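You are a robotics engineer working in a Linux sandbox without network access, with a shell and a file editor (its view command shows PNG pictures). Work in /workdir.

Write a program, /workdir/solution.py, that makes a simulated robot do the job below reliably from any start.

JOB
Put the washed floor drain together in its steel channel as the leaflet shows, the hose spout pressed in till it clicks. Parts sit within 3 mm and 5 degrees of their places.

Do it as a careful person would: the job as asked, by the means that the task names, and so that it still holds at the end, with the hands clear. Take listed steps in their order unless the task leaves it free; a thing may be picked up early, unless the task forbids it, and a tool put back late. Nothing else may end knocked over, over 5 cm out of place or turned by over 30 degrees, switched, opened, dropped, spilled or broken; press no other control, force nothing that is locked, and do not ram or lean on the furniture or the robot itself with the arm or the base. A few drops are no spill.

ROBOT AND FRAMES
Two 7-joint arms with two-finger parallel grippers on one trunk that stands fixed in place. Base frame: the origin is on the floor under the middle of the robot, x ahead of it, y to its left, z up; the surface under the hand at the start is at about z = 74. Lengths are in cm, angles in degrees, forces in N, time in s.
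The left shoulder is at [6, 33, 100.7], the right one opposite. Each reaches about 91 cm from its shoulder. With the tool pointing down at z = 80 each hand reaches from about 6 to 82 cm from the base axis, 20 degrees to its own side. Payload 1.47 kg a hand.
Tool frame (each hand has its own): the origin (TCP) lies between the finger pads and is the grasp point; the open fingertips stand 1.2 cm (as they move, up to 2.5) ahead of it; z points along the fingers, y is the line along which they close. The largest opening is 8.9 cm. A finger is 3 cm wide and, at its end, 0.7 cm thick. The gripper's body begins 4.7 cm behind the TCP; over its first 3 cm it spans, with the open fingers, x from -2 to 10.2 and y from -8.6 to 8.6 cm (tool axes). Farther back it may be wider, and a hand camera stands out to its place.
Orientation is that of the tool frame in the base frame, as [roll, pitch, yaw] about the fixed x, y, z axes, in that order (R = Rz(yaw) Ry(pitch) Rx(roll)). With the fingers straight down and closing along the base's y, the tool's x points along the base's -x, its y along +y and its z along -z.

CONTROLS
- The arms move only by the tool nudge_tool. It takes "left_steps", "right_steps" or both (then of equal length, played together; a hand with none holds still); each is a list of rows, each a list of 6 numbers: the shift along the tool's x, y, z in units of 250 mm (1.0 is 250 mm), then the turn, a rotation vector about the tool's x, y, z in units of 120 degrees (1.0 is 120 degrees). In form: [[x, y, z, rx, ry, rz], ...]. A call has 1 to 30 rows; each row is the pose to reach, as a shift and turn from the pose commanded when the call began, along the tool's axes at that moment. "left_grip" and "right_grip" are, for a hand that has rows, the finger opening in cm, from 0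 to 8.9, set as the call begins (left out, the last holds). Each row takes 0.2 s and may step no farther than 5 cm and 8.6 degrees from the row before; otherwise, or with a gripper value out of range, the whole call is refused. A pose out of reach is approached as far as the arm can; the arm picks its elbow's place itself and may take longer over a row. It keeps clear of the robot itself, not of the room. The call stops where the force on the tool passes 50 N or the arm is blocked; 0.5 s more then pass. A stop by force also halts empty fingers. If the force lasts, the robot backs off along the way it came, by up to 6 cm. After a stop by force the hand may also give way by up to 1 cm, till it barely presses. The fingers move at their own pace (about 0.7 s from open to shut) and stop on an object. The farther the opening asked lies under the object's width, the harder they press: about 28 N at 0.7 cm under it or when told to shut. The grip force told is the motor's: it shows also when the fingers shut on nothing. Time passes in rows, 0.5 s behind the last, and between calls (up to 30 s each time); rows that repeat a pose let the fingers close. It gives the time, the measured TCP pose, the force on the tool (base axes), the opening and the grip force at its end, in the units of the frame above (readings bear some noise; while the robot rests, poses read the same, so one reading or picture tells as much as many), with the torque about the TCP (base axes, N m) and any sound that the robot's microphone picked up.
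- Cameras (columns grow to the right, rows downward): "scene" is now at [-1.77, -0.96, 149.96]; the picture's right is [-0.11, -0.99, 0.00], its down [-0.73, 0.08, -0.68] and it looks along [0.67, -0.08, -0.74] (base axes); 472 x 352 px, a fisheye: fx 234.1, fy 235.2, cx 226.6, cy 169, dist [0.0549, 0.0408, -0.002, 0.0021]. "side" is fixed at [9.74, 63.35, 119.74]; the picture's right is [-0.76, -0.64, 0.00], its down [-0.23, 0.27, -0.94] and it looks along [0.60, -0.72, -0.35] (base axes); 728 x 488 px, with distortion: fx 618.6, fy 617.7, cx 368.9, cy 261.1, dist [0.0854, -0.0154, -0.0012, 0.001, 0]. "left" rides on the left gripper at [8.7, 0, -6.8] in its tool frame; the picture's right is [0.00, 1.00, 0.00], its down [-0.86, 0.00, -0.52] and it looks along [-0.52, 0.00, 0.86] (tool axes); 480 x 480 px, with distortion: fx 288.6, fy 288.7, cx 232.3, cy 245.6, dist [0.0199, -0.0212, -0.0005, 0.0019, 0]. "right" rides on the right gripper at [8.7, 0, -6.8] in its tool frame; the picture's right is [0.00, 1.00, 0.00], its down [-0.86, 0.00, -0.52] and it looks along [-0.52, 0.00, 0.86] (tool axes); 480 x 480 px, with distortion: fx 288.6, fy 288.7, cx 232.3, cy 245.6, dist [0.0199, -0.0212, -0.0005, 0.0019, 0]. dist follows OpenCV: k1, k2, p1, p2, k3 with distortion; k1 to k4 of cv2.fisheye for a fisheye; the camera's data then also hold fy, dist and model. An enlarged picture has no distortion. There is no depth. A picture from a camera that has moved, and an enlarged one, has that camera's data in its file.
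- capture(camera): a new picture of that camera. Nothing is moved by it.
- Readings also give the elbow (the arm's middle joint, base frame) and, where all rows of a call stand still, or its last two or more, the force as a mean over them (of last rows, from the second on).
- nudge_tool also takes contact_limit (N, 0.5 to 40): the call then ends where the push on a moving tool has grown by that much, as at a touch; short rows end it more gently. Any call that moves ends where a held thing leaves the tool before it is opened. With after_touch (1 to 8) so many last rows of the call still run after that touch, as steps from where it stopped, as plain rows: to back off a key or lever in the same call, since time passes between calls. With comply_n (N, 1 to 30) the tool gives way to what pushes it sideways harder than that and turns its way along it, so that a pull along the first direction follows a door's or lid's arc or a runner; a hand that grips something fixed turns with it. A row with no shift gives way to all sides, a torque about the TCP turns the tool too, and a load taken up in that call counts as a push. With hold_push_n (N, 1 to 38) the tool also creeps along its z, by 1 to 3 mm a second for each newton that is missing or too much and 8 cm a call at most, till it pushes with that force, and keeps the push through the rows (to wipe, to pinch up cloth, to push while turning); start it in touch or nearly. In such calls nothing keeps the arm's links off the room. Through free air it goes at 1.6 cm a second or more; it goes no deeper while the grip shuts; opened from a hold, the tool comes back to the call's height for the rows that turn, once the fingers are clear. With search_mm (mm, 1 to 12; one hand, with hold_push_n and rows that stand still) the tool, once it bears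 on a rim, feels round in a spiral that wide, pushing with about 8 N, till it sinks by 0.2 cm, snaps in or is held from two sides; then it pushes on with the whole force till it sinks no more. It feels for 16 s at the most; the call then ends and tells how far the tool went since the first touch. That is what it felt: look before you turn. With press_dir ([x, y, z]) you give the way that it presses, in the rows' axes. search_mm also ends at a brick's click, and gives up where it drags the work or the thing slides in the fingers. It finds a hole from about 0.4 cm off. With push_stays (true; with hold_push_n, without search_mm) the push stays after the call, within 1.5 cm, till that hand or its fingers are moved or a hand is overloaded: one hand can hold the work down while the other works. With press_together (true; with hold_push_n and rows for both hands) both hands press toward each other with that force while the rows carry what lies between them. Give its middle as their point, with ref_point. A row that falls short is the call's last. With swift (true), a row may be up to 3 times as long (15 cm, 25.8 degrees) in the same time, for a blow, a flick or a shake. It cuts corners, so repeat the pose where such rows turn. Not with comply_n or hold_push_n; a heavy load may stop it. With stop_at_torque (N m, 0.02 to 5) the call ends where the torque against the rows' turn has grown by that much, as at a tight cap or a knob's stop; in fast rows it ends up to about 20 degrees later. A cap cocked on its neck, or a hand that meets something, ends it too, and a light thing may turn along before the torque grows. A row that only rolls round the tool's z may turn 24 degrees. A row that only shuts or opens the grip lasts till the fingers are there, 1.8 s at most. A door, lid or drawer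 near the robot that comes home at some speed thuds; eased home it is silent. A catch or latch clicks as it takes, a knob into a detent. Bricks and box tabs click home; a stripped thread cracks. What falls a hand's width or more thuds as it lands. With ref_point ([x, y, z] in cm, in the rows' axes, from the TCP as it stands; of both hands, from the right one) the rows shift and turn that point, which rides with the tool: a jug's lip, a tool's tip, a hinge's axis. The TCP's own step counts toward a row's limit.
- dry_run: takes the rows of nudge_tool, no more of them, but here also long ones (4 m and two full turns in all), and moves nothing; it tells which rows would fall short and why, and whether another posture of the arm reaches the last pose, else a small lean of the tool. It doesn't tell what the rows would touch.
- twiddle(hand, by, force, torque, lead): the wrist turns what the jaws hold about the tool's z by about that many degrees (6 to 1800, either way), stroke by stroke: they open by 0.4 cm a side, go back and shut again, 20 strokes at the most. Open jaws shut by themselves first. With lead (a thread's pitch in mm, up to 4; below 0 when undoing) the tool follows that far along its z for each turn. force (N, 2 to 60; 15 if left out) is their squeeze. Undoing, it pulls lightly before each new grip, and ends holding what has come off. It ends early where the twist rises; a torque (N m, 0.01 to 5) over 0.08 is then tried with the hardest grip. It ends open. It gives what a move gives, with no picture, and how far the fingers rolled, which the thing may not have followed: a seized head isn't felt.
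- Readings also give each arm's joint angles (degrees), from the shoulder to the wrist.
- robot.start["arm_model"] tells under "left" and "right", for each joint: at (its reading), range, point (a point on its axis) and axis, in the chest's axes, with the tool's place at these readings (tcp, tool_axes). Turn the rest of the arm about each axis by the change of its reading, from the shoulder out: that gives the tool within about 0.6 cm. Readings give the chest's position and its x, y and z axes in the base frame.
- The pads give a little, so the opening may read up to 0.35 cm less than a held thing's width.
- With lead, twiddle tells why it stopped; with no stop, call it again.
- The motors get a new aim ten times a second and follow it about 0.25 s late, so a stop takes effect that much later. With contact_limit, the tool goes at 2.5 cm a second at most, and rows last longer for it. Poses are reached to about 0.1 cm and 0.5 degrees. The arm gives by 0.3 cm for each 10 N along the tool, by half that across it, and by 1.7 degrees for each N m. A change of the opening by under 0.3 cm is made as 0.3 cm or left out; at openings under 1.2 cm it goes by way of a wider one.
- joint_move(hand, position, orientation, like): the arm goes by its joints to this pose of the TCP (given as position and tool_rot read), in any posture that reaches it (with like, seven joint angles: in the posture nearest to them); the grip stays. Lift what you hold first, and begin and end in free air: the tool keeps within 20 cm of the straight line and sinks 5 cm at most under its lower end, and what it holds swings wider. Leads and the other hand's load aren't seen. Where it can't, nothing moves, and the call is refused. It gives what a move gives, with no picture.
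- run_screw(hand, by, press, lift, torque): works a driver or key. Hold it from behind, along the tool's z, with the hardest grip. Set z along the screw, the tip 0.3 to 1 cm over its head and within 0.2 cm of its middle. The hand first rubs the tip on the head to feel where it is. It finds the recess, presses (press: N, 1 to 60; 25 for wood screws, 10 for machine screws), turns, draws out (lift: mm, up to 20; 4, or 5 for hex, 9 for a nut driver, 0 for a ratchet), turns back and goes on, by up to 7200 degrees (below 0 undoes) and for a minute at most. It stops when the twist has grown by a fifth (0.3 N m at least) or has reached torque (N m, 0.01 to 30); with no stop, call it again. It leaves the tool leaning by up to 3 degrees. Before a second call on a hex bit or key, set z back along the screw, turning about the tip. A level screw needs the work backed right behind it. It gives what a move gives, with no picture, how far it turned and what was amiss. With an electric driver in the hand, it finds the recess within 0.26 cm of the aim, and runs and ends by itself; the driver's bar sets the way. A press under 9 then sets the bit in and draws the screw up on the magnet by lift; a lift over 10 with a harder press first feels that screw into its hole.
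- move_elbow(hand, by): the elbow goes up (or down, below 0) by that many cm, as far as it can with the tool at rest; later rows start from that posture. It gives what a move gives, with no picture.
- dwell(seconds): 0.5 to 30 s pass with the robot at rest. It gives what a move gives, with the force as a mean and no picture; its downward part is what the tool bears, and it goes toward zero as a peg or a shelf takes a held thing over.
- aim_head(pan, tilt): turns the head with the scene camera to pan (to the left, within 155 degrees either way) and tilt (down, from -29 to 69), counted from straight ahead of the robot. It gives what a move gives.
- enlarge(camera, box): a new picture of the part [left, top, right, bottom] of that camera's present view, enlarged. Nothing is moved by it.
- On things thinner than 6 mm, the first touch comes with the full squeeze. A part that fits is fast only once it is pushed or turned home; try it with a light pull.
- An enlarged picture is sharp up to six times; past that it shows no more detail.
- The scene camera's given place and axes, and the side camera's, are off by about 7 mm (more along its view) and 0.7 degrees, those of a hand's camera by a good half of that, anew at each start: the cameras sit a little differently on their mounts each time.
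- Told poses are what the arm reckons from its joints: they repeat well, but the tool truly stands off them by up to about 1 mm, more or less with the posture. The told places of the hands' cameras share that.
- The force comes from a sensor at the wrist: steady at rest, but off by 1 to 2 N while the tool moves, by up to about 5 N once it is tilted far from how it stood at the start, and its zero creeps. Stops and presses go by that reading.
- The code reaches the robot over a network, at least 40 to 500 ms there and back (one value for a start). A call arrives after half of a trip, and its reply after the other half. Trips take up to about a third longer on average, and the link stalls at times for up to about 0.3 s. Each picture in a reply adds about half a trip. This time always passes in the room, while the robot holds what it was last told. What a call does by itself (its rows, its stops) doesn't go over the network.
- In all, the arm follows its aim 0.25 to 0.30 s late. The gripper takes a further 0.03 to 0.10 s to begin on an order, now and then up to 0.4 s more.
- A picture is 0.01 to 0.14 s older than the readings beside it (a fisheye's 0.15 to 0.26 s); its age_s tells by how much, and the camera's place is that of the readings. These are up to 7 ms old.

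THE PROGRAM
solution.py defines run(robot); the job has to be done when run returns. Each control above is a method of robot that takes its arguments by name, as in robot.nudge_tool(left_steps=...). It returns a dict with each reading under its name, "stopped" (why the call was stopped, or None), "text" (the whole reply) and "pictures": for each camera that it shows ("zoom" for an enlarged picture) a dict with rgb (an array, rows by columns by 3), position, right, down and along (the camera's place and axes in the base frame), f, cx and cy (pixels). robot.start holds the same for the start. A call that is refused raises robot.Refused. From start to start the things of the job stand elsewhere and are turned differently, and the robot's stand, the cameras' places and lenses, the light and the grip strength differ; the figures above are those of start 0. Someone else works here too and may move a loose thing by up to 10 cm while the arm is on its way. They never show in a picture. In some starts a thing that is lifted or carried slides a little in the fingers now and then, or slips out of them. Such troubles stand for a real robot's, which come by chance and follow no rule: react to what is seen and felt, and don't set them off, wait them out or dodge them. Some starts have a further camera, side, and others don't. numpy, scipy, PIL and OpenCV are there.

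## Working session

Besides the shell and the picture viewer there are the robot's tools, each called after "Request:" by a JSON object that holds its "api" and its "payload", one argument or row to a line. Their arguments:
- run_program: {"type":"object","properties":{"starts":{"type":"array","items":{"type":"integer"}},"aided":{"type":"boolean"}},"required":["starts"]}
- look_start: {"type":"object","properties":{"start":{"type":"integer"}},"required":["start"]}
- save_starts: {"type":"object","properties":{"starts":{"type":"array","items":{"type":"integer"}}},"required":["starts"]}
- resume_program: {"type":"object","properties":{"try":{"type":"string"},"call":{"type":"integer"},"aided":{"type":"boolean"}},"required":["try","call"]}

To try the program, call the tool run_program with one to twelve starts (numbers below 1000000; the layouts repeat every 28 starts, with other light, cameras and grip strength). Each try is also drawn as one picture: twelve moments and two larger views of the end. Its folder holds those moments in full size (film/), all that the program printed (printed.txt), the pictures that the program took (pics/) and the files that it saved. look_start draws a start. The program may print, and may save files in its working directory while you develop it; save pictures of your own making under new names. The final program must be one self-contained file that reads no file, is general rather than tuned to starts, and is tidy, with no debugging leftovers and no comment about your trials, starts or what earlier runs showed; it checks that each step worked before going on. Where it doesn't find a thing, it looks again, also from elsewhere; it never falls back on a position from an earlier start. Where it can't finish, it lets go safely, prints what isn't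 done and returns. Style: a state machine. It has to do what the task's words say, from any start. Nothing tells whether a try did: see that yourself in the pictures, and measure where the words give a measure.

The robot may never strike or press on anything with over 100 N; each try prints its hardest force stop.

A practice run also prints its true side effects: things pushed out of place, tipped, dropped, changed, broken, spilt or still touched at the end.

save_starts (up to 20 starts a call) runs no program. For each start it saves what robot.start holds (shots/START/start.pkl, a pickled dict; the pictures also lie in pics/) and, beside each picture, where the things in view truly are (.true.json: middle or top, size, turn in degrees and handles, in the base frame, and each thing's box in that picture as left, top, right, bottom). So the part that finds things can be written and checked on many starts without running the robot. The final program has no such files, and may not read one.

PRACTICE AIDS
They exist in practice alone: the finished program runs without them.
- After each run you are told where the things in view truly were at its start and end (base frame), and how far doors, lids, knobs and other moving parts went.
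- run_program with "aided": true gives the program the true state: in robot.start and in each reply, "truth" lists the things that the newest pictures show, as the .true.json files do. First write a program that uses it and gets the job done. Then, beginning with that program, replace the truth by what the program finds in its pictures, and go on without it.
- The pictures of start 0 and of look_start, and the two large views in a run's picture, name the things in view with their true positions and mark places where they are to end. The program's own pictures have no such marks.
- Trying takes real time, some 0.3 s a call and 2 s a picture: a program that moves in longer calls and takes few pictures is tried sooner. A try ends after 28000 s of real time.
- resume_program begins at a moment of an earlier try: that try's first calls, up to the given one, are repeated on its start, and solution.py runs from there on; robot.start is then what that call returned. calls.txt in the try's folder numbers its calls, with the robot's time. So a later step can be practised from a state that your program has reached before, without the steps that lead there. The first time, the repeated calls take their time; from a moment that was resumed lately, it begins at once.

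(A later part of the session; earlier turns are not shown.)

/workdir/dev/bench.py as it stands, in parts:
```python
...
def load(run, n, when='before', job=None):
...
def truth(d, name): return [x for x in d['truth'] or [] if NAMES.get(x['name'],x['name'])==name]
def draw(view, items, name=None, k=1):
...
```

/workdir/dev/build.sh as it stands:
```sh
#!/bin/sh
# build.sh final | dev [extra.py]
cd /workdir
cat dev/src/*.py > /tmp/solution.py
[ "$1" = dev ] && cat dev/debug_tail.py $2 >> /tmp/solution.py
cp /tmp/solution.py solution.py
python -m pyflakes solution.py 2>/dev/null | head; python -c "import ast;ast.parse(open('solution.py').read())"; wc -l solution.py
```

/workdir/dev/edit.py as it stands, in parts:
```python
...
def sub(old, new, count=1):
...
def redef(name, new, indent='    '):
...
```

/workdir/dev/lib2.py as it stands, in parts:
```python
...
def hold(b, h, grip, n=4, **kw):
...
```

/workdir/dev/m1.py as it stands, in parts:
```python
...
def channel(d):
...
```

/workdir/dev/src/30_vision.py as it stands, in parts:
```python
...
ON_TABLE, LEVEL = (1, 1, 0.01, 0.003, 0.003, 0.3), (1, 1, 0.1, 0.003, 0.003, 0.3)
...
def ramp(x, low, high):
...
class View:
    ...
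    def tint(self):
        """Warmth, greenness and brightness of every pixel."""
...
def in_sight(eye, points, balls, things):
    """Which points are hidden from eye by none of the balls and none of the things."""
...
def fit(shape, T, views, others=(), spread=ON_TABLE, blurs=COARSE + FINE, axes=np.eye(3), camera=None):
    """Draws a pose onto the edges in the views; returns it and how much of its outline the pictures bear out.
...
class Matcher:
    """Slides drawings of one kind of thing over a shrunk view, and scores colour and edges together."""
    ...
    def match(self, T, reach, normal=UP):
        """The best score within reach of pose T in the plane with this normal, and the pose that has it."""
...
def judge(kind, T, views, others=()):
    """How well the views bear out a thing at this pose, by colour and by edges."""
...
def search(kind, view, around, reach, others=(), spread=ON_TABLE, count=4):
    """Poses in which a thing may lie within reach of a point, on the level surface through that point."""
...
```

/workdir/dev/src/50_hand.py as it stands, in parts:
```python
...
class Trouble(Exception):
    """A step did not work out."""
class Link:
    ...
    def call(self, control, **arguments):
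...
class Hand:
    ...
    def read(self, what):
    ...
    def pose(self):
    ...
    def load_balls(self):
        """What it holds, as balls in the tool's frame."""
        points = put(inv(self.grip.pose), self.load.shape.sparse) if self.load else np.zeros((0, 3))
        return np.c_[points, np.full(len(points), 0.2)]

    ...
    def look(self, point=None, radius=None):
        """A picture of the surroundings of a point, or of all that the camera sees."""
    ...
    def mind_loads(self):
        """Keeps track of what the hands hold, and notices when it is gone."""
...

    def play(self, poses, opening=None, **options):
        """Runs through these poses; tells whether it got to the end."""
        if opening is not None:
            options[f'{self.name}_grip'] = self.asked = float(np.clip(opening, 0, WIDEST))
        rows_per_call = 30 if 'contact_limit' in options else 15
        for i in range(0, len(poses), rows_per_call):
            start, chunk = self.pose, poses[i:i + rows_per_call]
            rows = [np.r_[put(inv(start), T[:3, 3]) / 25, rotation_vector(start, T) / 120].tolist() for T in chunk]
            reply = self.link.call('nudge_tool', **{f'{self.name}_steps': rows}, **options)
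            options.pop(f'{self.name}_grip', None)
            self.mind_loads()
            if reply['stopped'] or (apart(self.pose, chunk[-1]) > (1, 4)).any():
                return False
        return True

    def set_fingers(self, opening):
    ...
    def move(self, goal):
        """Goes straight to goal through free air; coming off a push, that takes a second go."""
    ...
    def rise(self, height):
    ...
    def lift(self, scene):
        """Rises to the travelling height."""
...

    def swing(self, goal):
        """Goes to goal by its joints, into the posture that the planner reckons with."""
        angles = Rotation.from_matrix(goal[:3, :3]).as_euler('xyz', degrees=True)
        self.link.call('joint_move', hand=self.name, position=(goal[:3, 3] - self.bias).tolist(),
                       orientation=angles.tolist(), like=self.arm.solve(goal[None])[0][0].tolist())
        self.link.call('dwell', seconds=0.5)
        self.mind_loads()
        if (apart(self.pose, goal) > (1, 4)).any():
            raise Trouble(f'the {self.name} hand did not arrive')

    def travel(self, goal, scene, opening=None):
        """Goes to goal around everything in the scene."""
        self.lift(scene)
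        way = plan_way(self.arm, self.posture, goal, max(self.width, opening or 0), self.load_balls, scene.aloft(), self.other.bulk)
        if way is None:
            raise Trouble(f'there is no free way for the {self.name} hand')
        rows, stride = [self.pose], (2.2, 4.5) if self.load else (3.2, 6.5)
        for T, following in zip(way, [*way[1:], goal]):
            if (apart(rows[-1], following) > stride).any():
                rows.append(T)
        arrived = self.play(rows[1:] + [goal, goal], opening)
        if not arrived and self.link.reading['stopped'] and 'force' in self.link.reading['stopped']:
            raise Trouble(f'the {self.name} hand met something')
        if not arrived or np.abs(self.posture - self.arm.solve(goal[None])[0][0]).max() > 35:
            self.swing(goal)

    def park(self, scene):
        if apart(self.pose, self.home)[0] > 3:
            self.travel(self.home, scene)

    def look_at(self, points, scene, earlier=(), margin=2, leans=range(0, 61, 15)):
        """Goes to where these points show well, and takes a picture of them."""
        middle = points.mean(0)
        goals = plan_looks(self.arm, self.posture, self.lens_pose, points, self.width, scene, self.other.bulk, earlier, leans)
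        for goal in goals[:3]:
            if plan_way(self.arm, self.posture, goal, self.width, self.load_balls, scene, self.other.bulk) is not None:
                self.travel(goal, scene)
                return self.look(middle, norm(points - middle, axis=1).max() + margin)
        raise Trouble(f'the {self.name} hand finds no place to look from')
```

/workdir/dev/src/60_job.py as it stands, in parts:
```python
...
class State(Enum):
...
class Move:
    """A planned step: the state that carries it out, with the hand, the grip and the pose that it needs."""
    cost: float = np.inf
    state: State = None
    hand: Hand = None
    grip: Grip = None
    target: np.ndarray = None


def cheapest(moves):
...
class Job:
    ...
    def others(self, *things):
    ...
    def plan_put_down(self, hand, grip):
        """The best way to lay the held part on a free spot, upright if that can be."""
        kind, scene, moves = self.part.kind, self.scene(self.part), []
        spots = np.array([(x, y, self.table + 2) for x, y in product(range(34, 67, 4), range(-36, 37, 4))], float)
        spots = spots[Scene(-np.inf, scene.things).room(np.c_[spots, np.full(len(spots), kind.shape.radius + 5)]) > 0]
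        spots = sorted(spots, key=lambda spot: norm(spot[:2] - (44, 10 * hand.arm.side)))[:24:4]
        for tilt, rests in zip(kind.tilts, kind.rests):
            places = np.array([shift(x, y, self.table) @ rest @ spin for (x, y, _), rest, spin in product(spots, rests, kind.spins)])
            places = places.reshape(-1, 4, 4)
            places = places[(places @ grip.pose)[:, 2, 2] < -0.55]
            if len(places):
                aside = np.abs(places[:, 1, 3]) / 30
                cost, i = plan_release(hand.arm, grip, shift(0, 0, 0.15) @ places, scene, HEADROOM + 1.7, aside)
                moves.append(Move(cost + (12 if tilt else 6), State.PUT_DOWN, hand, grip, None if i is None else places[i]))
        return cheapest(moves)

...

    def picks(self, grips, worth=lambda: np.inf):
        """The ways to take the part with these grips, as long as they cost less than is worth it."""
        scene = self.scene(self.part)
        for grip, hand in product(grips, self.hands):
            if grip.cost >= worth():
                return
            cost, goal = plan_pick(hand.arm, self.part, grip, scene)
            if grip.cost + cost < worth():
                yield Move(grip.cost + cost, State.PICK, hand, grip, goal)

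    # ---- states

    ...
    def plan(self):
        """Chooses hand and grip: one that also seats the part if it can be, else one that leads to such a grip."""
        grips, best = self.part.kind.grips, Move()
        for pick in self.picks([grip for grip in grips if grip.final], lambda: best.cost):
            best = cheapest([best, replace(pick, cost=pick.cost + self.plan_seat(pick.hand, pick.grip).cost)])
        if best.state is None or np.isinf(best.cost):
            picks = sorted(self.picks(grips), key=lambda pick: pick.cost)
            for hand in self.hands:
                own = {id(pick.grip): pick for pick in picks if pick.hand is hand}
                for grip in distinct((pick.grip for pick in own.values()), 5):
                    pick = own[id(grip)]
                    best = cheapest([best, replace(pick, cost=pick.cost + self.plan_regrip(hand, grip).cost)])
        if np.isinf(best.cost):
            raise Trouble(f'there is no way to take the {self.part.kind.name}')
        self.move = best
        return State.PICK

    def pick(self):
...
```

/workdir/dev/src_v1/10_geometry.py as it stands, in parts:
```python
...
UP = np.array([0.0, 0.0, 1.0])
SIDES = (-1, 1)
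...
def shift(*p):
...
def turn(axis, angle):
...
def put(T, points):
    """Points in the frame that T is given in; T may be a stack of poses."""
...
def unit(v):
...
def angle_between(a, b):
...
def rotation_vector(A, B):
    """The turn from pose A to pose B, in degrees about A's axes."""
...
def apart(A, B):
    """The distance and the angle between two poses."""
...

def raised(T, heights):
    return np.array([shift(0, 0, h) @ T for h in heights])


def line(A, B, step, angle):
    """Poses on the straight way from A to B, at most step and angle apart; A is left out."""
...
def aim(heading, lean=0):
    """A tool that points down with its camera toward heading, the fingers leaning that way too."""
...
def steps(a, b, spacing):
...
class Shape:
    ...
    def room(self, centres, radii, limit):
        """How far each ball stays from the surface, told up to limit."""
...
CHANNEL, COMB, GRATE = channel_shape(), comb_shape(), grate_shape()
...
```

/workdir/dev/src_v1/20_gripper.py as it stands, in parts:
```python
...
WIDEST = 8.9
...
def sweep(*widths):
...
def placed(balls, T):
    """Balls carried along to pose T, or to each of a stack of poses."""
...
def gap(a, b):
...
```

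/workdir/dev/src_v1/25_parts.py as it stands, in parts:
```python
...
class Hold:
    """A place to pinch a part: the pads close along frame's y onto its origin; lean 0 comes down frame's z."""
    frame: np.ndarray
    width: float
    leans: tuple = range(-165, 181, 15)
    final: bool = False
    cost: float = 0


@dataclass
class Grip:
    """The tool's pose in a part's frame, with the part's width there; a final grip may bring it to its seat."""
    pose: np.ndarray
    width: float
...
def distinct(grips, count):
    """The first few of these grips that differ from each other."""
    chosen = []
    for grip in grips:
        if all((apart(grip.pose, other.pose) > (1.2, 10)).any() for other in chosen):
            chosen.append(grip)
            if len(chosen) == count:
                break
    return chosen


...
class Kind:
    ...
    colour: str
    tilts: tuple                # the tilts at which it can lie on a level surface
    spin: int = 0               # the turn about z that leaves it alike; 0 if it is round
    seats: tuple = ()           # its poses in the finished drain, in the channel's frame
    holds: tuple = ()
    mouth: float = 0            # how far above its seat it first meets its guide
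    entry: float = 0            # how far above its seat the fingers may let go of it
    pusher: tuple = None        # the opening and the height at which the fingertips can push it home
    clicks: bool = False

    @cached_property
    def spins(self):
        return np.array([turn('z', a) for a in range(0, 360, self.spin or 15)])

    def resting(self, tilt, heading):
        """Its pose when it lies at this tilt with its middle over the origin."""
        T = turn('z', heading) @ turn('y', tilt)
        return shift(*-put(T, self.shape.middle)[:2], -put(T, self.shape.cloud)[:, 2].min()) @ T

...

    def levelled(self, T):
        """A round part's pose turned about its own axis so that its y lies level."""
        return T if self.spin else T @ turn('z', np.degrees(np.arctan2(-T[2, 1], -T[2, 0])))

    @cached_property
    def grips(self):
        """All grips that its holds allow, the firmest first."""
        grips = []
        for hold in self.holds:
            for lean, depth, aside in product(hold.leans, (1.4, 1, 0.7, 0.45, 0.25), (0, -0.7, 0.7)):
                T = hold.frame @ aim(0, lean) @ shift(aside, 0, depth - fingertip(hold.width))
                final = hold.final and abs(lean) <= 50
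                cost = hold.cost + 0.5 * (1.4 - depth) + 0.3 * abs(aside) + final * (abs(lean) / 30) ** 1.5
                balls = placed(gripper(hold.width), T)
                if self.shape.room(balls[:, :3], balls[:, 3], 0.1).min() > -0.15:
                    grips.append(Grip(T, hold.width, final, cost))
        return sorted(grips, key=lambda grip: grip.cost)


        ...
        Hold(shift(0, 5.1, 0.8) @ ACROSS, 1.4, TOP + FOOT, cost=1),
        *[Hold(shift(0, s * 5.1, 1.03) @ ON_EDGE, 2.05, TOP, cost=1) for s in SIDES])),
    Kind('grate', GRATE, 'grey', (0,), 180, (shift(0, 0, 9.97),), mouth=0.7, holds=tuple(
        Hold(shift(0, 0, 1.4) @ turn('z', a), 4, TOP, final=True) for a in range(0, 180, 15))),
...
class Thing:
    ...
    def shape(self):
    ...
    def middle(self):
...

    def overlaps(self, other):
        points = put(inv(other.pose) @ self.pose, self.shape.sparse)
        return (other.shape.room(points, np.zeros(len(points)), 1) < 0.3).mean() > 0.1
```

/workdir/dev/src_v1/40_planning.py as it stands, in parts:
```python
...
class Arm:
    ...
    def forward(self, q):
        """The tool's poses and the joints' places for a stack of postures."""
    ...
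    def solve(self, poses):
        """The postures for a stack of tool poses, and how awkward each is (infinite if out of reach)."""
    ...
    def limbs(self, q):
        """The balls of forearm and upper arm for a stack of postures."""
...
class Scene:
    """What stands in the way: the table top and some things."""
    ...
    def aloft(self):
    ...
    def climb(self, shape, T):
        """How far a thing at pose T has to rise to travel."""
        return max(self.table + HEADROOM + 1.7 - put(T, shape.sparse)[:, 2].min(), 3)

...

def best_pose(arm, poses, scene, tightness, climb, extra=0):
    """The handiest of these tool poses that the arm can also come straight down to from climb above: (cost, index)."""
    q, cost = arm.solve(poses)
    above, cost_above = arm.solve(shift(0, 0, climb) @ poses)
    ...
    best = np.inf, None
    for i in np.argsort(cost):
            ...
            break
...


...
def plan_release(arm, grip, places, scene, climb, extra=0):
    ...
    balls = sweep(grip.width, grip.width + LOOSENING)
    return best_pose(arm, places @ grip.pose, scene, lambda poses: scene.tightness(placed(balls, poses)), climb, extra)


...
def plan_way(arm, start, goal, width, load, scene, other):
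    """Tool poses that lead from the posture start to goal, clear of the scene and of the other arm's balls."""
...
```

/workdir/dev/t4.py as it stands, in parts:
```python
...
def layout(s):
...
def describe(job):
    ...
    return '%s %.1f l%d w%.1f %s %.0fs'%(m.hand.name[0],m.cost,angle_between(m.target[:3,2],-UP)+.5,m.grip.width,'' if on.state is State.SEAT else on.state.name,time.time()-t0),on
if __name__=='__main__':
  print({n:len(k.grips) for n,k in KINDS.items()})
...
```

View /workdir/pics/s.png

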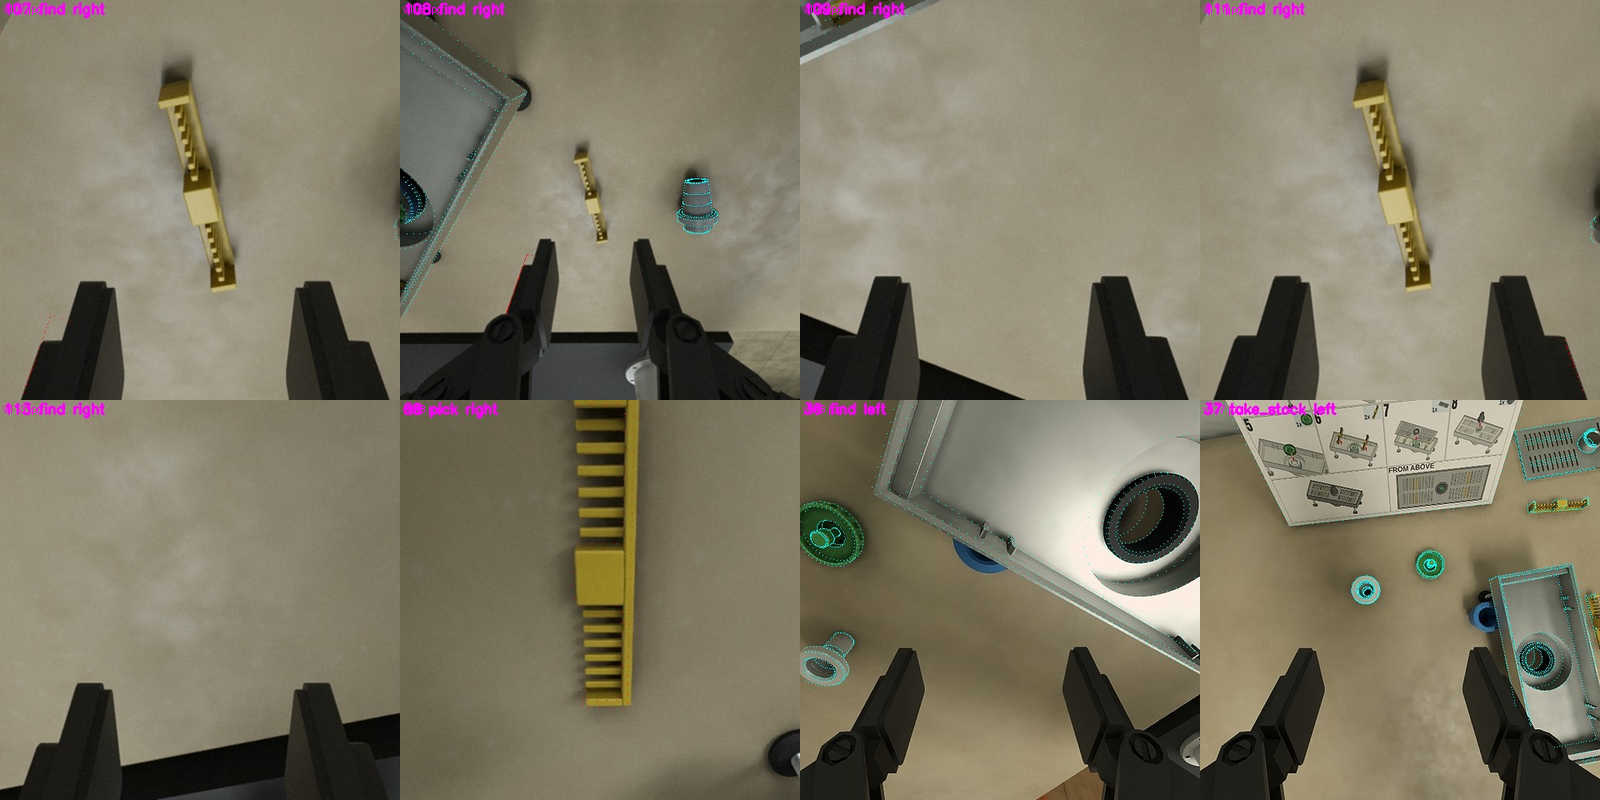

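```bash
cd /workdir && cat > /tmp/t.py <<'EOF'
exec(open('/workdir/dev/bench.py').read())
job,view,d=load('015_start1',107); p=job.part; o=job.others(p)
print(p.middle,[x['centre'] for x in truth(d,'hair comb')], [ (t.kind.name,t.middle) for t in o if 'comb' in t.kind.name])
T,s=fit(COMB,p.pose,[view],o,ON_TABLE); print(s,judge(p.kind,T,[view],o))
m=Matcher(view,p.kind,p.middle,o); print(m.match(T,1)[0], m.maps[...,0].max(), view.camera.table_tint)
t,l=view.tint(); 
for uv in ((243,245),(210,115),(100,200),(150,250)): print(t[uv[1],uv[0]]-view.camera.table_tint)
around=np.r_[p.middle[:2],job.table]
print([judge(p.kind,T,[view],o) for T in search(p.kind,view,around,4,o,count=2)])
im=[cv2.resize((m.maps[...,0]*255).astype(np.uint8),(400,400))]
job,view,d=load('015_start3',107,'after')
a=draw(view,[(CHANNEL,job.channel.pose)])
cv2.imwrite('pics/s.png',np.hstack([cv2.cvtColor(cv2.resize(im[0],(480,480)),cv2.COLOR_GRAY2BGR),cv2.imread('runs/015_start3/v107.jpg'),cv2.imread('runs/015_start0/v101.jpg')]))
EOF
python /tmp/t.py
cat > /tmp/hook.py <<'EOF'
def HOOK(job, state):
    h = job.hands[1]
    def show(r): print(np.round(r['right_joint angles']), r['right_elbow'], r['right_position'], r['clock'], r['stopped'], r['text'][-160:].replace('\n', ' '))
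    print(h.arm.solve(h.pose[None])[0], h.arm.forward(h.arm.solve(h.pose[None])[0])[1][0, 3])
    h.rise(6)
    show(job.link.reading)
    show(job.link.call('move_elbow', hand='right', by=10))
    show(job.link.call('move_elbow', hand='right', by=30))
    show(job.link.call('move_elbow', hand='right', by=30))
    print(h.arm.solve(h.pose[None])[0], h.arm.forward(h.arm.solve(h.pose[None])[0])[1][0, 3])
EOF
python dev/resume.py 015_start0 299 seat /tmp/hook.py
```

```text
[ 47.61 -19.74  75.15] [[44.3, 3.7, 82.6], [47.7, -19.8, 75.1]] [('hair comb', array([44.26,  3.65, 82.61]))]
0.5022517150750626 1.9906252818924162
1.456819772720337 1.0 [0.25 0.07]
[0.14 0.06]
[1.   0.37]
[-0.1  -0.03]
[-0.12 -0.04]
[]
1737 solution.py
/workdir/runs/015_start0
```

View /workdir/pics/s.png

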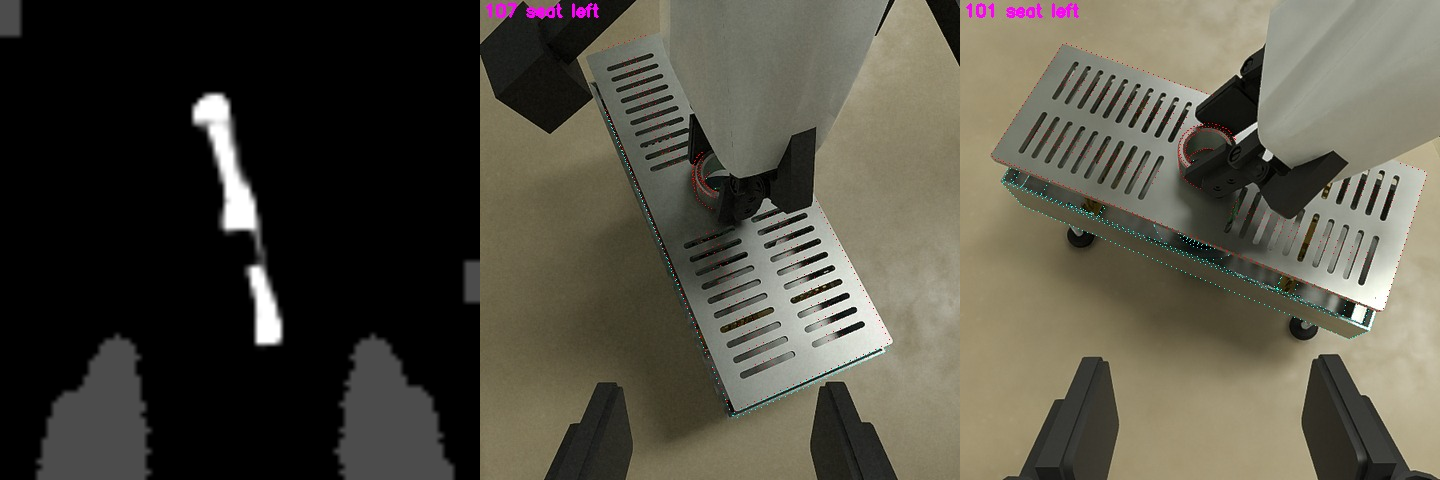

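Request:
{"api": "resume_program", "payload": {
  "try": "015_start0",
  "call": 301,
  "aided": true
}}

```text
start 0: the program ran to its end; ended at 637 s after 4 calls; force stops 0; side effects: fd grate is still touched; picture: runs/016_start0/film.png
truly, at the start (base frame, cm): drain channel middle [55.0, -0.3, 79.3], turned 141.0 degrees; drain seal middle [75.3, -4.8, 75.2], turned -83.0 degrees; odour trap middle [59.4, 25.2, 76.7], turned -47.0 degrees; dip tube middle [76.5, 21.2, 76.4], turned 9.0 degrees; hair basket middle [66.4, 34.6, 75.4], turned -97.0 degrees; hair comb middle [50.9, -21.4, 75.1], turned -28.0 degrees; hair comb middle [62.9, -26.1, 75.1], turned -4.0 degrees; drain grate middle [89.7, -29.2, 75.0], turned 1.0 degrees; hose spout middle [60.8, -49.0, 75.8], turned 135.0 degrees
truly, at the end (base frame, cm): drain channel middle [53.0, -7.1, 79.3], turned 141.0 degrees; drain seal middle [53.1, -7.0, 78.9], turned -57.0 degrees; odour trap middle [53.1, -7.0, 78.3], turned -40.0 degrees; dip tube middle [53.1, -6.9, 79.4], turned 15.0 degrees; hair basket middle [53.1, -7.0, 82.4], turned -91.0 degrees; hair comb middle [46.3, -1.5, 82.6], turned 141.0 degrees; hair comb middle [59.9, -12.6, 82.6], turned 141.0 degrees; drain grate middle [53.0, -6.9, 93.9], turned -39.0 degrees; hose spout middle [60.8, -49.0, 75.8], turned 135.0 degrees
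[[ 39.95   8.56   0.   124.97 -54.37  42.43 104.55]] [ 13.34 -26.85 128.88]
[122.  24. -88. 125. -15.  36.  74.] [4.0, -19.91, 127.4] [51.84, -6.37, 96.19] 633.6 None s z of: [150.0, -270.0] chest position: [0.02, 0.01, 100.69] chest axes: [[1.0, 0.0, -0.0001], [0.0, 1.0, 0.0], [0.0001, 0.0, 1.0]] head pan, tilt: [-6.5, 47.5]
[118.  13. -81. 124. -32.  40.  86.] [7.1, -24.0, 129.0] [51.8, -6.36, 96.16] 634.9 None r as the arm can: row 1 chest position: [0.02, -0.0, 100.69] chest axes: [[1.0, 0.0, -0.0001], [0.0, 1.0, 0.0], [0.0001, 0.0, 1.0]] head pan, tilt: [-6.5, 47.5]
[104.   6. -65. 123. -41.  44.  92.] [9.31, -26.6, 129.58] [51.81, -6.32, 96.18] 636.0 None d as far as the arm can: row 1 chest position: [0.01, 0.01, 100.69] chest axes: [[1.0, 0.0, 0.0], [0.0, 1.0, 0.0], [0.0, 0.0, 1.0]] head pan, tilt: [-6.5, 47.5]
[104.   6. -65. 123. -41.  44.  92.] [9.31, -26.6, 129.58] [51.81, -6.35, 96.15] 637.0 None r as the arm can: row 1 chest position: [0.01, 0.01, 100.69] chest axes: [[1.0, 0.0, -0.0001], [0.0, 1.0, 0.0], [0.0001, 0.0, 1.0]] head pan, tilt: [-6.5, 47.5]
[[ 40.94   2.9    0.   122.38 -47.85  48.23  96.19]] [ 11.1  -28.58 129.68]
real 418 s, calls 303, pictures 0
```

```bash
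cd /workdir
cat > /tmp/e.py <<'EOF'
exec(open('/workdir/dev/edit.py').read())
# ---- hand
redef('travel','''
    def travel(self, goal, scene, opening=None):
        """Goes to goal around everything in the scene; where it falls short, it plans anew."""
        self.lift(scene)
        for _ in range(3):
            way = plan_way(self.arm, self.posture, goal, max(self.width, opening or 0), self.load_balls, scene.aloft(), self.other.bulk)
            if way is None:
                raise Trouble(f'there is no free way for the {self.name} hand')
            rows, stride = [self.pose], (2.2, 4.5) if self.load else (3.2, 6.5)
            for T, following in zip(way, [*way[1:], goal]):
                if (apart(rows[-1], following) > stride).any():
                    rows.append(T)
            for leg in np.array_split(rows[1:] + [goal, goal], len(rows) // 13 + 1):
                arrived, opening = self.play(leg, opening), None
                if 'force' in (self.link.reading['stopped'] or ''):
                    raise Trouble(f'the {self.name} hand met something')
                self.raise_elbow()
                if not arrived:
                    break
            else:
                return
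        raise Trouble(f'the {self.name} hand did not arrive')
''')
redef('swing','''
    def swing(self, goal):
        """Goes to goal by its joints, into the posture that the planner reckons with; this takes much free air."""
        angles = Rotation.from_matrix(goal[:3, :3]).as_euler('xyz', degrees=True)
        self.link.call('joint_move', hand=self.name, position=(goal[:3, 3] - self.bias).tolist(),
                       orientation=angles.tolist(), like=self.arm.solve(goal[None])[0][0].tolist())
        self.link.call('dwell', seconds=0.5)
        self.mind_loads()
        if (apart(self.pose, goal) > (1, 4)).any():
            raise Trouble(f'the {self.name} hand did not arrive')

    def raise_elbow(self):
        """Brings the elbow back up if it has drifted aside."""
        q, cost = self.arm.solve(self.pose[None])
        if np.isinf(cost[0]) or norm(self.arm.forward(q)[1][0, 3] - self.read('elbow')) > 5:
            self.link.call('move_elbow', hand=self.name, by=15)
            self.mind_loads()
''')
redef('play','''
    def play(self, poses, opening=None, **options):
        """Runs through these poses; tells whether it got to the end."""
        if opening is not None:
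            options[f'{self.name}_grip'] = self.asked = float(np.clip(opening, 0, WIDEST))
        for chunk in np.array_split(poses, (len(poses) + 29) // 30):
            start = self.pose
            rows = [np.r_[put(inv(start), T[:3, 3]) / 25, rotation_vector(start, T) / 120].tolist() for T in chunk]
            reply = self.link.call('nudge_tool', **{f'{self.name}_steps': rows}, **options)
            options.pop(f'{self.name}_grip', None)
            self.mind_loads()
            if reply['stopped'] or (apart(self.pose, chunk[-1]) > (1, 4)).any():
                return False
        return True
''')
redef('look_at','''
    def look_at(self, points, scene, earlier=(), margin=2, leans=range(-30, 61, 15)):
        """Goes to where these points show well, and takes a picture of them."""
        middle = points.mean(0)
        for goal in plan_looks(self, points, scene, earlier, leans):
            if plan_way(self.arm, self.posture, goal, self.width, self.load_balls, scene, self.other.bulk) is not None:
                self.travel(goal, scene)
                return self.look(middle, norm(points - middle, axis=1).max() + margin)
        raise Trouble(f'the {self.name} hand finds no place to look from')
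''')
redef('plan_looks','''
def plan_looks(hand, points, scene, earlier, leans, count=3):
    """Tool poses that show these points on a slant and otherwise than the earlier views did, the best first."""
    middle, arm, lens, other, load = points.mean(0), hand.arm, hand.lens_pose, hand.other.bulk, hand.load_balls
    near = max(21, 1.9 * norm(points - middle, axis=1).max())
    choices = list(product(range(0, 360, 15), leans, np.radians((31, 14)), (1, 1.25, 1.6, 2.1)))
    poses = np.array([shift(middle) @ aim(heading, lean) @ shift(near * far * np.array([np.sin(a), 0, -np.cos(a)]) - lens[:3, 3])
                      for heading, lean, a, far in choices])
    cameras = poses @ lens
    sights = unit(middle - cameras[:, :3, 3])
    q, cost = arm.solve(poses)
    cost += 1.5 * np.array(choices)[:, 3] + np.abs(angle_between(sights, -UP) - 32) / 12 + norm(q - hand.posture, axis=1) / 120
    for view in earlier:
        cost += 3 * ramp(angle_between(sights, middle - view.eye), 45, 10)
        cost += 2 * ramp(angle_between(cameras[:, :3, 0], view.T[:3, 0]), 70, 20)
    local = put(inv(cameras), points)
    cost += 8 * (np.abs(local[..., :2]).max(-1) > 0.76 * local[..., 2]).mean(1)
    best = []
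    for i in np.argsort(cost)[:np.isfinite(cost).sum()]:
        if len(best) == count and cost[i] > best[-1][0]:
            break
        body = np.vstack([arm.body(q[[i]], hand.width)[0], placed(load, poses[i])])
        if scene.aloft().room(body).min() >= 1.5 and gap(body, other) > 4:
            hidden = 1 - in_sight(cameras[i, :3, 3], points, np.vstack([body, other]), scene.things).mean()
            best = sorted(best + [(cost[i] + 10 * hidden, i)])[:count]
    return [poses[i] for _, i in best]
''','')
sub("return np.c_[points, np.full(len(points), 0.2)]","return np.c_[points, np.full(len(points), 0.3)]")
sub("HEADROOM + 1.7 - put","HEADROOM + 1.8 - put")
# ---- planner routes
redef('best_pose','''
def route(climb, aside=(0, 0, 0)):
    """The shifts that lead out from a place: first aside, then up."""
    return np.array([shift(p) for p in (*steps(np.zeros(3), aside, 0.5)[:-1], *steps(aside, aside + climb * UP, 1))])


def ways_out(thing, channel):
    """The level shifts after which a thing can be lifted past the channel's rim, the shortest first."""
    points = put(inv(channel.pose) @ thing.pose, thing.shape.sparse)

    def outside(points):
        return (np.abs(points[:, :2]) - CHANNEL.half[:2]).max(1).min()

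    if points[:, 2].min() > 1.2 or outside(points) > 2:
        return [np.zeros(3)]
    ways = [np.zeros(3)] * int(outside(points) > 0.4)
    for heading in range(0, 360, 30):
        for way in steps(np.zeros(3), turn('z', heading)[:3, 0] * 12, 0.5)[1:]:
            if CHANNEL.room(points + way, np.zeros(len(points)), 1).min() < 0.15:
                break
            if outside(points + way) > 2 and norm(way) > 2:
                ways.append(channel.pose[:3, :3] @ way)
                break
    return sorted(ways, key=norm)[:4]


def best_pose(arm, poses, scene, tightness, shifts, extra=0):
    """The handiest of these tool poses from which the arm can also follow a route: (cost, index)."""
    q, cost = arm.solve(poses)
    above, cost_above = arm.solve(shifts[-1] @ poses)
    cost = np.where(np.abs(above - q).max(1) < 60, (cost + cost_above) / 2 + extra, np.inf)
    best = np.inf, None
    for i in np.argsort(cost):
        if cost[i] >= best[0]:
            break
        for part_of_way in (shifts[:1], shifts):
            total = cost[i] + tightness(part_of_way @ poses[i])
            if total >= best[0]:
                break
        else:
            if scene.room(arm.limbs(np.array([q[i], above[i]]))).min() > 0.5:
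                best = total, i
    return best
''','')
redef('plan_pick','''
def plan_pick(arm, thing, grip, scene, aside):
    """How to take a thing out of a scene with this grip: (cost, tool pose)."""
    def tightness(poses):
        own = Scene(-np.inf, [thing]).tightness(placed(sweep(grip.opening), poses))
        return own + scene.tightness(placed(sweep(grip.opening, grip.width), poses))

    poses = thing.kind.levelled(thing.pose) @ thing.kind.spins @ grip.pose
    poses = poses[(poses[:, 2, 2] < -0.2) & (np.abs(poses[:, 2, 1]) < (0.5 if thing.kind.spin else 0.25))]
    if not len(poses):
        return np.inf, None
    shifts = route(scene.climb(thing.shape, thing.pose), aside)
    cost, i = best_pose(arm, poses, scene, tightness, shifts, 1.5 * (1 + poses[:, 2, 2]) + 6 * ramp(poses[:, 2, 2], -0.6, -0.2))
    return cost + 0.3 * norm(aside), None if i is None else poses[i]
''','')
sub("lambda poses: scene.tightness(placed(balls, poses)), climb, extra)","lambda poses: scene.tightness(placed(balls, poses)), route(climb), extra)")
sub('''def raised(T, heights):
    return np.array([shift(0, 0, h) @ T for h in heights])


''','')
sub("(0, -0.7, 0.7)):","(0, -0.7, 0.7, 1.15)):")
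sub("0.3 * abs(aside) +","0.5 * aside ** 2 +")
sub("    target: np.ndarray = None\n","    target: np.ndarray = None\n    aside: np.ndarray = None\n")
redef('picks','''
    def picks(self, grips, worth=lambda: np.inf):
        """The ways to take the part with these grips, as long as they cost less than is worth it."""
        scene = self.scene(self.part)
        for grip, hand, aside in product(grips, self.hands, ways_out(self.part, self.channel)):
            if grip.cost >= worth():
                return
            cost, goal = plan_pick(hand.arm, self.part, grip, scene, aside)
            if grip.cost + cost < worth():
                yield Move(grip.cost + cost, State.PICK, hand, grip, goal, aside)
''')
sub("own = {id(pick.grip): pick for pick in picks if pick.hand is hand}","own = {}\n                for pick in picks:\n                    if pick.hand is hand:\n                        own.setdefault(id(pick.grip), pick)")
sub("places = places[(places @ grip.pose)[:, 2, 2] < -0.55]","places = places[(places @ grip.pose)[:, 2, 2] < -0.2]")
EOF
python /tmp/e.py && cat > dev/t5.py <<'EOF'
# planner test: one part (or the channel) shifted 4..10 cm so that the part ends near the channel
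exec(open('/workdir/dev/t4.py').read().split("if __name__")[0])
rng=np.random.default_rng(int(sys.argv[1])); n=near=0; t0=time.time()
def outside(job,p):
    pts=put(inv(job.channel.pose)@p.pose,p.shape.sparse); return (np.abs(pts[:,:2])-CHANNEL.half[:2]).max(1).min()
while time.time()-t0<float(sys.argv[2]):
    s=rng.integers(14); job=layout(s); things=[t for t in (job.channel,*job.parts) if t.pose is not None]
    if len(things)<9: continue
    t=job.channel if rng.random()<.3 else things[1+rng.integers(8)]
    a=rng.uniform(0,6.283); t.pose=shift(*(rng.uniform(5,10)*np.array([np.cos(a),np.sin(a),0])))@t.pose
    pts=put(t.pose,t.shape.sparse)
    if Scene(-np.inf,job.others(t)).room(np.c_[pts,np.zeros(len(pts))]).min()<.5: continue
    n+=1
    for p in job.parts:
        job.part=p
        if outside(job,p)<3:
            near+=1; text,on=describe(job); c=put(inv(job.channel.pose),p.middle)
            print(s,t.kind.name[-7:],p.kind.name[-6:],'centre out %.1f'%(np.abs(c[:2])-CHANNEL.half[:2]).max(),p.middle[:2].round(),text,job.move.aside if on else '',flush=True)
        p.seat=p.kind.seats[-1 if p is job.parts[5] else 0]; p.pose=job.channel.pose@p.seat; p.done=True
print('moves',n,'near',near)
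EOF
(python dev/t5.py 1 200 > /tmp/a.txt 2>&1 &  python dev/t5.py 2 200 > /tmp/b.txt 2>&1; wait); cat /tmp/a.txt /tmp/b.txt | sort -k6 -n | awk '{print}' | cut -c1-110 | head -120
```

```text
0 channel r comb centre out 6.1 [ 51. -21.] r 0.8 l0 w1.4  3s [0. 0. 0.]
0 channel r comb centre out 6.9 [ 63. -26.] r 0.1 l0 w1.4  0s [0. 0. 0.]
0 e spout seal centre out 3.6 [75. -5.] r 3.0 l15 w1.4  9s [0. 0. 0.]
0 ip tube seal centre out 3.6 [75. -5.] r 3.0 l15 w1.4  9s [0. 0. 0.]
0 ir comb seal centre out 3.6 [75. -5.] r 3.0 l15 w1.4  9s [0. 0. 0.]
0 ur trap seal centre out 3.6 [75. -5.] r 3.0 l15 w1.4  10s [0. 0. 0.]
10 channel r comb centre out 7.6 [61. -8.] l 0.1 l0 w1.4  0s [0. 0. 0.]
10 channel r trap centre out 3.1 [71. 20.] l 0.7 l0 w5.4  4s [0. 0. 0.]
10 channel r trap centre out 3.8 [71. 20.] l 0.4 l0 w5.4  2s [0. 0. 0.]
10 ip tube seal centre out 4.9 [70.  3.] l 0.6 l8 w1.4  2s [0. 0. 0.]
10 ip tube seal centre out 4.9 [70.  3.] l 0.6 l8 w1.4  2s [0. 0. 0.]
10 ip tube seal centre out 4.9 [70.  3.] l 0.6 l8 w1.4  2s [0. 0. 0.]
10 ir comb r comb centre out 7.3 [53. -2.] l 0.0 l0 w1.4  0s [0. 0. 0.]
10 ir comb seal centre out 4.9 [70.  3.] l 0.6 l8 w1.4  2s [0. 0. 0.]
10 ir comb seal centre out 4.9 [70.  3.] l 0.6 l8 w1.4  2s [0. 0. 0.]
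11 channel r comb centre out 2.9 [45. -0.] NONE 35s 
11 channel r comb centre out 3.6 [ 52. -22.] r 2.4 l8 w1.4  9s [-1.88 -3.53  0.  ]
11 channel r comb centre out 4.6 [ 52. -22.] r 1.8 l8 w1.4  7s [-1.34 -2.52  0.  ]
12 channel r comb centre out 4.8 [ 69. -24.] r 1.4 l22 w1.4  3s [0. 0. 0.]
12 channel r comb centre out 6.2 [ 69. -24.] r 0.0 l0 w1.4  0s [0. 0. 0.]
12 ir comb r comb centre out 6.2 [ 64. -19.] r 0.4 l0 w1.4  0s [0. 0. 0.]
13 ir comb r comb centre out 2.4 [ 65. -15.] r 5.4 l30 w1.4  6s [-0.8  -5.66  0.  ]
2 channel r trap centre out -0.6 [54. 26.] l 11.7 l60 w4.1 PUT_DOWN 102s [0.1 5.5 0. ]
2 channel r trap centre out 4.6 [54. 26.] l 0.6 l8 w5.4  7s [0. 0. 0.]
4  basket r comb centre out 2.9 [ 42. -26.] l 2.1 l15 w1.4  1s [0. 0. 0.]
4  basket r comb centre out 2.9 [ 42. -26.] l 2.1 l15 w1.4  2s [0. 0. 0.]
4 channel p tube centre out 5.3 [65.  9.] l 0.5 l0 w5.2  1s [0. 0. 0.]
4 channel r comb centre out 6.2 [79. -1.] NONE 15s 
4 channel r comb centre out 7.7 [ 42. -26.] l 0.6 l0 w1.4  0s [0. 0. 0.]
4 grate r comb centre out 2.9 [ 42. -26.] l 2.1 l15 w1.4  2s [0. 0. 0.]
6 ir comb r comb centre out 4.2 [51.  1.] l 2.0 l15 w1.4  10s [-1.97 -2.81  0.  ]
6 ir comb r comb centre out 8.5 [65. -4.] r 0.3 l0 w1.4  0s [0. 0. 0.]
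7 ir comb r comb centre out 2.8 [ 53. -10.] r 7.8 l15 w1.4 PUT_DOWN 33s [0. 0. 0.]
8 ir comb r comb centre out 7.5 [ 57. -25.] r 0.2 l0 w1.4  0s [0. 0. 0.]
9 channel p tube centre out 4.9 [60. 39.] l 0.4 l0 w5.2  1s [0. 0. 0.]
9 channel r comb centre out 8.0 [66. -5.] r 0.0 l0 w1.4  0s [0. 0. 0.]
moves 40 near 17
moves 55 near 29
10 channel basket centre out 0.9 [51. 25.] l 2.7 l22 w5.4  70s [-0.42  3.98  0.  ]
7 channel basket centre out 1.8 [74. 21.] l 2.4 l22 w5.4  24s [0.05 3.   0.  ]
6  basket basket centre out 3.3 [68. 12.] l 1.3 l8 w5.4  14s [0. 0. 0.]
10 channel basket centre out 3.4 [51. 25.] l 0.9 l15 w5.4  11s [0. 0. 0.]
0  basket seal centre out 3.6 [75. -5.] r 3.0 l15 w1.4  8s [0. 0. 0.]
0 grate seal centre out 3.6 [75. -5.] r 3.0 l15 w1.4  8s [0. 0. 0.]
7 channel seal centre out 4.2 [49.  9.] r 0.6 l8 w1.4  12s [0. 0. 0.]
10 channel basket centre out 4.7 [51. 25.] l 0.8 l8 w5.4  6s [0. 0. 0.]
8  basket basket centre out 5.0 [69.  8.] l 1.2 l15 w5.4  3s [0. 0. 0.]
0 channel seal centre out 5.5 [75. -5.] l 2.0 l22 w1.4  2s [0. 0. 0.]
```

```bash
cd /workdir && cat > /tmp/e.py <<'EOF'
exec(open('/workdir/dev/edit.py').read())
redef('best_pose','''
def best_pose(arm, poses, scene, tightness, routes, extra=0):
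    """The handiest of these tool poses from which the arm can also follow one of the routes: (cost, index, route)."""
    q, cost = arm.solve(poses)
    cost, best = cost + extra, (np.inf, None, None)
    for i in np.argsort(cost):
        if cost[i] >= best[0]:
            break
        if cost[i] + tightness(poses[[i]]) >= best[0]:
            continue
        for shifts, above, cost_above in zip(routes, *arm.solve(np.array([shifts[-1] for shifts in routes]) @ poses[i])):
            total = cost[i] + cost_above / 3 + 0.3 * norm(shifts[-1, :2, 3])
            if total < best[0] and np.abs(above - q[i]).max() < 60 and scene.room(arm.limbs(np.array([q[i], above]))).min() > 0.5:
                total += tightness(shifts @ poses[i])
                best = (total, i, shifts) if total < best[0] else best
    return best
''','')
redef('plan_pick','''
def plan_pick(arm, thing, grip, scene, routes):
    """How to take a thing out of a scene with this grip: (cost, tool pose, route)."""
    def tightness(poses):
        around = scene.tightness(placed(sweep(grip.opening, grip.width), poses))
        return around if np.isinf(around) else around + Scene(-np.inf, [thing]).tightness(placed(sweep(grip.opening), poses))

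    poses = thing.swivelled(grip.swivel) @ thing.kind.spins @ grip.pose
    poses = poses[(poses[:, 2, 2] < -0.2) & (np.abs(poses[:, 2, 1]) < (0.5 if thing.kind.spin else 0.25))]
    if not len(poses):
        return np.inf, None, None
    cost, i, shifts = best_pose(arm, poses, scene, tightness, routes, 1.5 * (1 + poses[:, 2, 2]) + 6 * ramp(poses[:, 2, 2], -0.6, -0.2))
    return cost, None if i is None else poses[i], shifts
''','')
sub("route(climb), extra)","[route(climb)], extra)[:2]")
sub("    aside: np.ndarray = None\n","    route: np.ndarray = None\n")
redef('picks','''
    def picks(self, grips, worth=lambda: np.inf):
        """The ways to take the part with these grips, as long as they cost less than is worth it."""
        part, scene = self.part, self.scene(self.part)
        routes = [route(scene.climb(part.shape, part.pose), aside) for aside in ways_out(part, self.channel)]
        for grip, hand in product(grips, self.hands if routes else ()):
            if grip.cost >= worth():
                return
            cost, goal, shifts = plan_pick(hand.arm, part, grip, scene, routes)
            if grip.cost + cost < worth():
                yield Move(grip.cost + cost, State.PICK, hand, grip, goal, shifts)
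''')
sub('''    cost: float = 0

    @property
    def opening(self):
        return min(WIDEST, self.width + 1.8)
''','''    cost: float = 0
    swivel: float = 0           # by how much the closing fingers turn the part on the spot

    @property
    def opening(self):
        return min(WIDEST, self.width + 1.8 + abs(self.swivel) / 14)
''')
sub("                    grips.append(Grip(T, hold.width, final, cost))","                    grips += [Grip(T, hold.width, final, cost + abs(a) / 15, a) for a in self.swivels[:1 if aside else None]]")
sub("    clicks: bool = False\n","    clicks: bool = False\n    swivels: tuple = (0,)\n")
sub("for s in SIDES])),\n    Kind('grate'","for s in SIDES]), swivels=(0, -20, 20, -38, 38)),\n    Kind('grate'")
sub('''    def levelled(self, T):
        """A round part's pose turned about its own axis so that its y lies level."""
        return T if self.spin else T @ turn('z', np.degrees(np.arctan2(-T[2, 1], -T[2, 0])))

''','')
sub('''    def overlaps(self, other):''','''    def swivelled(self, angle):
        """Its pose turned about the upright through its middle; a round thing's with its y level."""
        T = shift(self.middle) @ turn('z', angle) @ shift(-self.middle) @ self.pose
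        return T if self.kind.spin else T @ turn('z', np.degrees(np.arctan2(-T[2, 1], -T[2, 0])))

    def overlaps(self, other):''')
sub("(apart(grip.pose, other.pose) > (1.2, 10)).any()","(apart(grip.pose, other.pose) > (1.2, 10)).any()")
EOF
python /tmp/e.py && sed -i 's/job.move.aside if on else/(job.move.route[-1,:2,3].round(),job.move.grip.swivel) if on else/; s/^        if outside(job,p)<3:/        if outside(job,p)<min(3,was[id(p)]-.5):/; s/^    t=job.channel if/    was={id(p):outside(job,p) for p in job.parts}\n    t=job.channel if/' dev/t5.py && (python dev/t5.py 1 420 > /tmp/a.txt 2>&1 &  python dev/t5.py 2 420 > /tmp/b.txt 2>&1; wait); cat /tmp/a.txt /tmp/b.txt | awk '/NONE|PUT|HAND|moves|rror/ || /out (-|0|1)/' | sed 's/array//' | cut -c1-110 | head -70
```

```text
2 channel r trap centre out -0.6 [54. 26.] l 12.3 l60 w4.1 PUT_DOWN 28s (([0., 5.]), 0)
10 channel basket centre out 0.9 [51. 25.] l 2.8 l22 w5.4  22s (([-0.,  4.]), 0)
2 channel seal centre out 2.1 [71. 14.] NONE 6s 
2 channel r comb centre out 2.7 [52. -2.] NONE 12s 
4 channel p tube centre out 1.4 [65.  9.] l 1.9 l8 w5.2  16s (([1., 3.]), 0)
8 channel  spout centre out 5.7 [ 48. -24.] r 13.4 l29 w2.9 PUT_DOWN 5s (([0., 0.]), 0)
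6 channel seal centre out 2.6 [47. 27.] NONE 45s 
7 channel seal centre out 1.6 [49.  9.] NONE 58s 
10 channel seal centre out 0.7 [70.  3.] NONE 10s 
11 ir comb r comb centre out -1.0 [54.  4.] NONE 21s 
10 channel r trap centre out 0.4 [71. 20.] NONE 12s 
4 channel r comb centre out 4.6 [79. -1.] NONE 4s 
11 channel r comb centre out 0.8 [45. -0.] l 10.9 l30 w1.4 PUT_DOWN 13s (([-4., -8.]), 0)
7 seal seal centre out -2.4 [58. 12.] NONE 23s 
7 grate grate centre out 16.3 [ 75. -28.] r 0.4 l0 w4.0  1s (([0., 0.]), 0)
13 ir comb r comb centre out 1.6 [ 62. -18.] r 10.2 l0 w1.4 PUT_DOWN 32s (([ 2., -4.]), 0)
moves 219 near 69
4 channel r comb centre out 6.2 [79. -1.] l 14.0 l45 w1.4 PUT_DOWN 4s (([0., 0.]), 38)
7 channel basket centre out 1.8 [74. 21.] l 2.5 l22 w5.4  7s (([0., 3.]), 0)
7 seal seal centre out 1.6 [54.  8.] NONE 56s 
3 channel seal centre out 3.6 [74.  2.] NONE 6s 
13 channel r comb centre out 1.0 [ 66. -24.] NONE 12s 
2 ir comb r comb centre out 1.8 [50.  6.] NONE 14s 
4 channel r comb centre out 6.9 [79. -1.] l 13.4 l45 w1.4 PUT_DOWN 6s (([0., 0.]), 38)
7 ir comb r comb centre out 1.1 [55. -1.] NONE 15s 
11 channel r comb centre out 1.0 [45. -0.] l 9.7 l38 w1.4  4s (([-4., -8.]), -38)
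8 channel  spout centre out 3.4 [ 48. -24.] NONE 1s 
2 channel r comb centre out 2.7 [52. -2.] NONE 11s 
10 channel basket centre out 1.5 [51. 25.] l 2.5 l22 w5.4  17s (([-0.,  3.]), 0)
8 e spout  spout centre out 3.4 [ 49. -17.] NONE 1s 
11 channel seal centre out 2.2 [53. 28.] NONE 48s 
9 channel p tube centre out 0.5 [60. 39.] l 3.1 l22 w5.2  7s (([0., 4.]), 0)
5 seal seal centre out 2.7 [61.  6.] NONE 22s 
4 channel r comb centre out 4.9 [79. -1.] NONE 4s 
4 channel seal centre out 3.0 [54. 11.] NONE 68s 
4 channel p tube centre out 0.5 [65.  9.] l 4.4 l15 w5.2  9s (([2., 5.]), 0)
6 channel seal centre out 2.5 [47. 27.] NONE 42s 
moves 223 near 61
```

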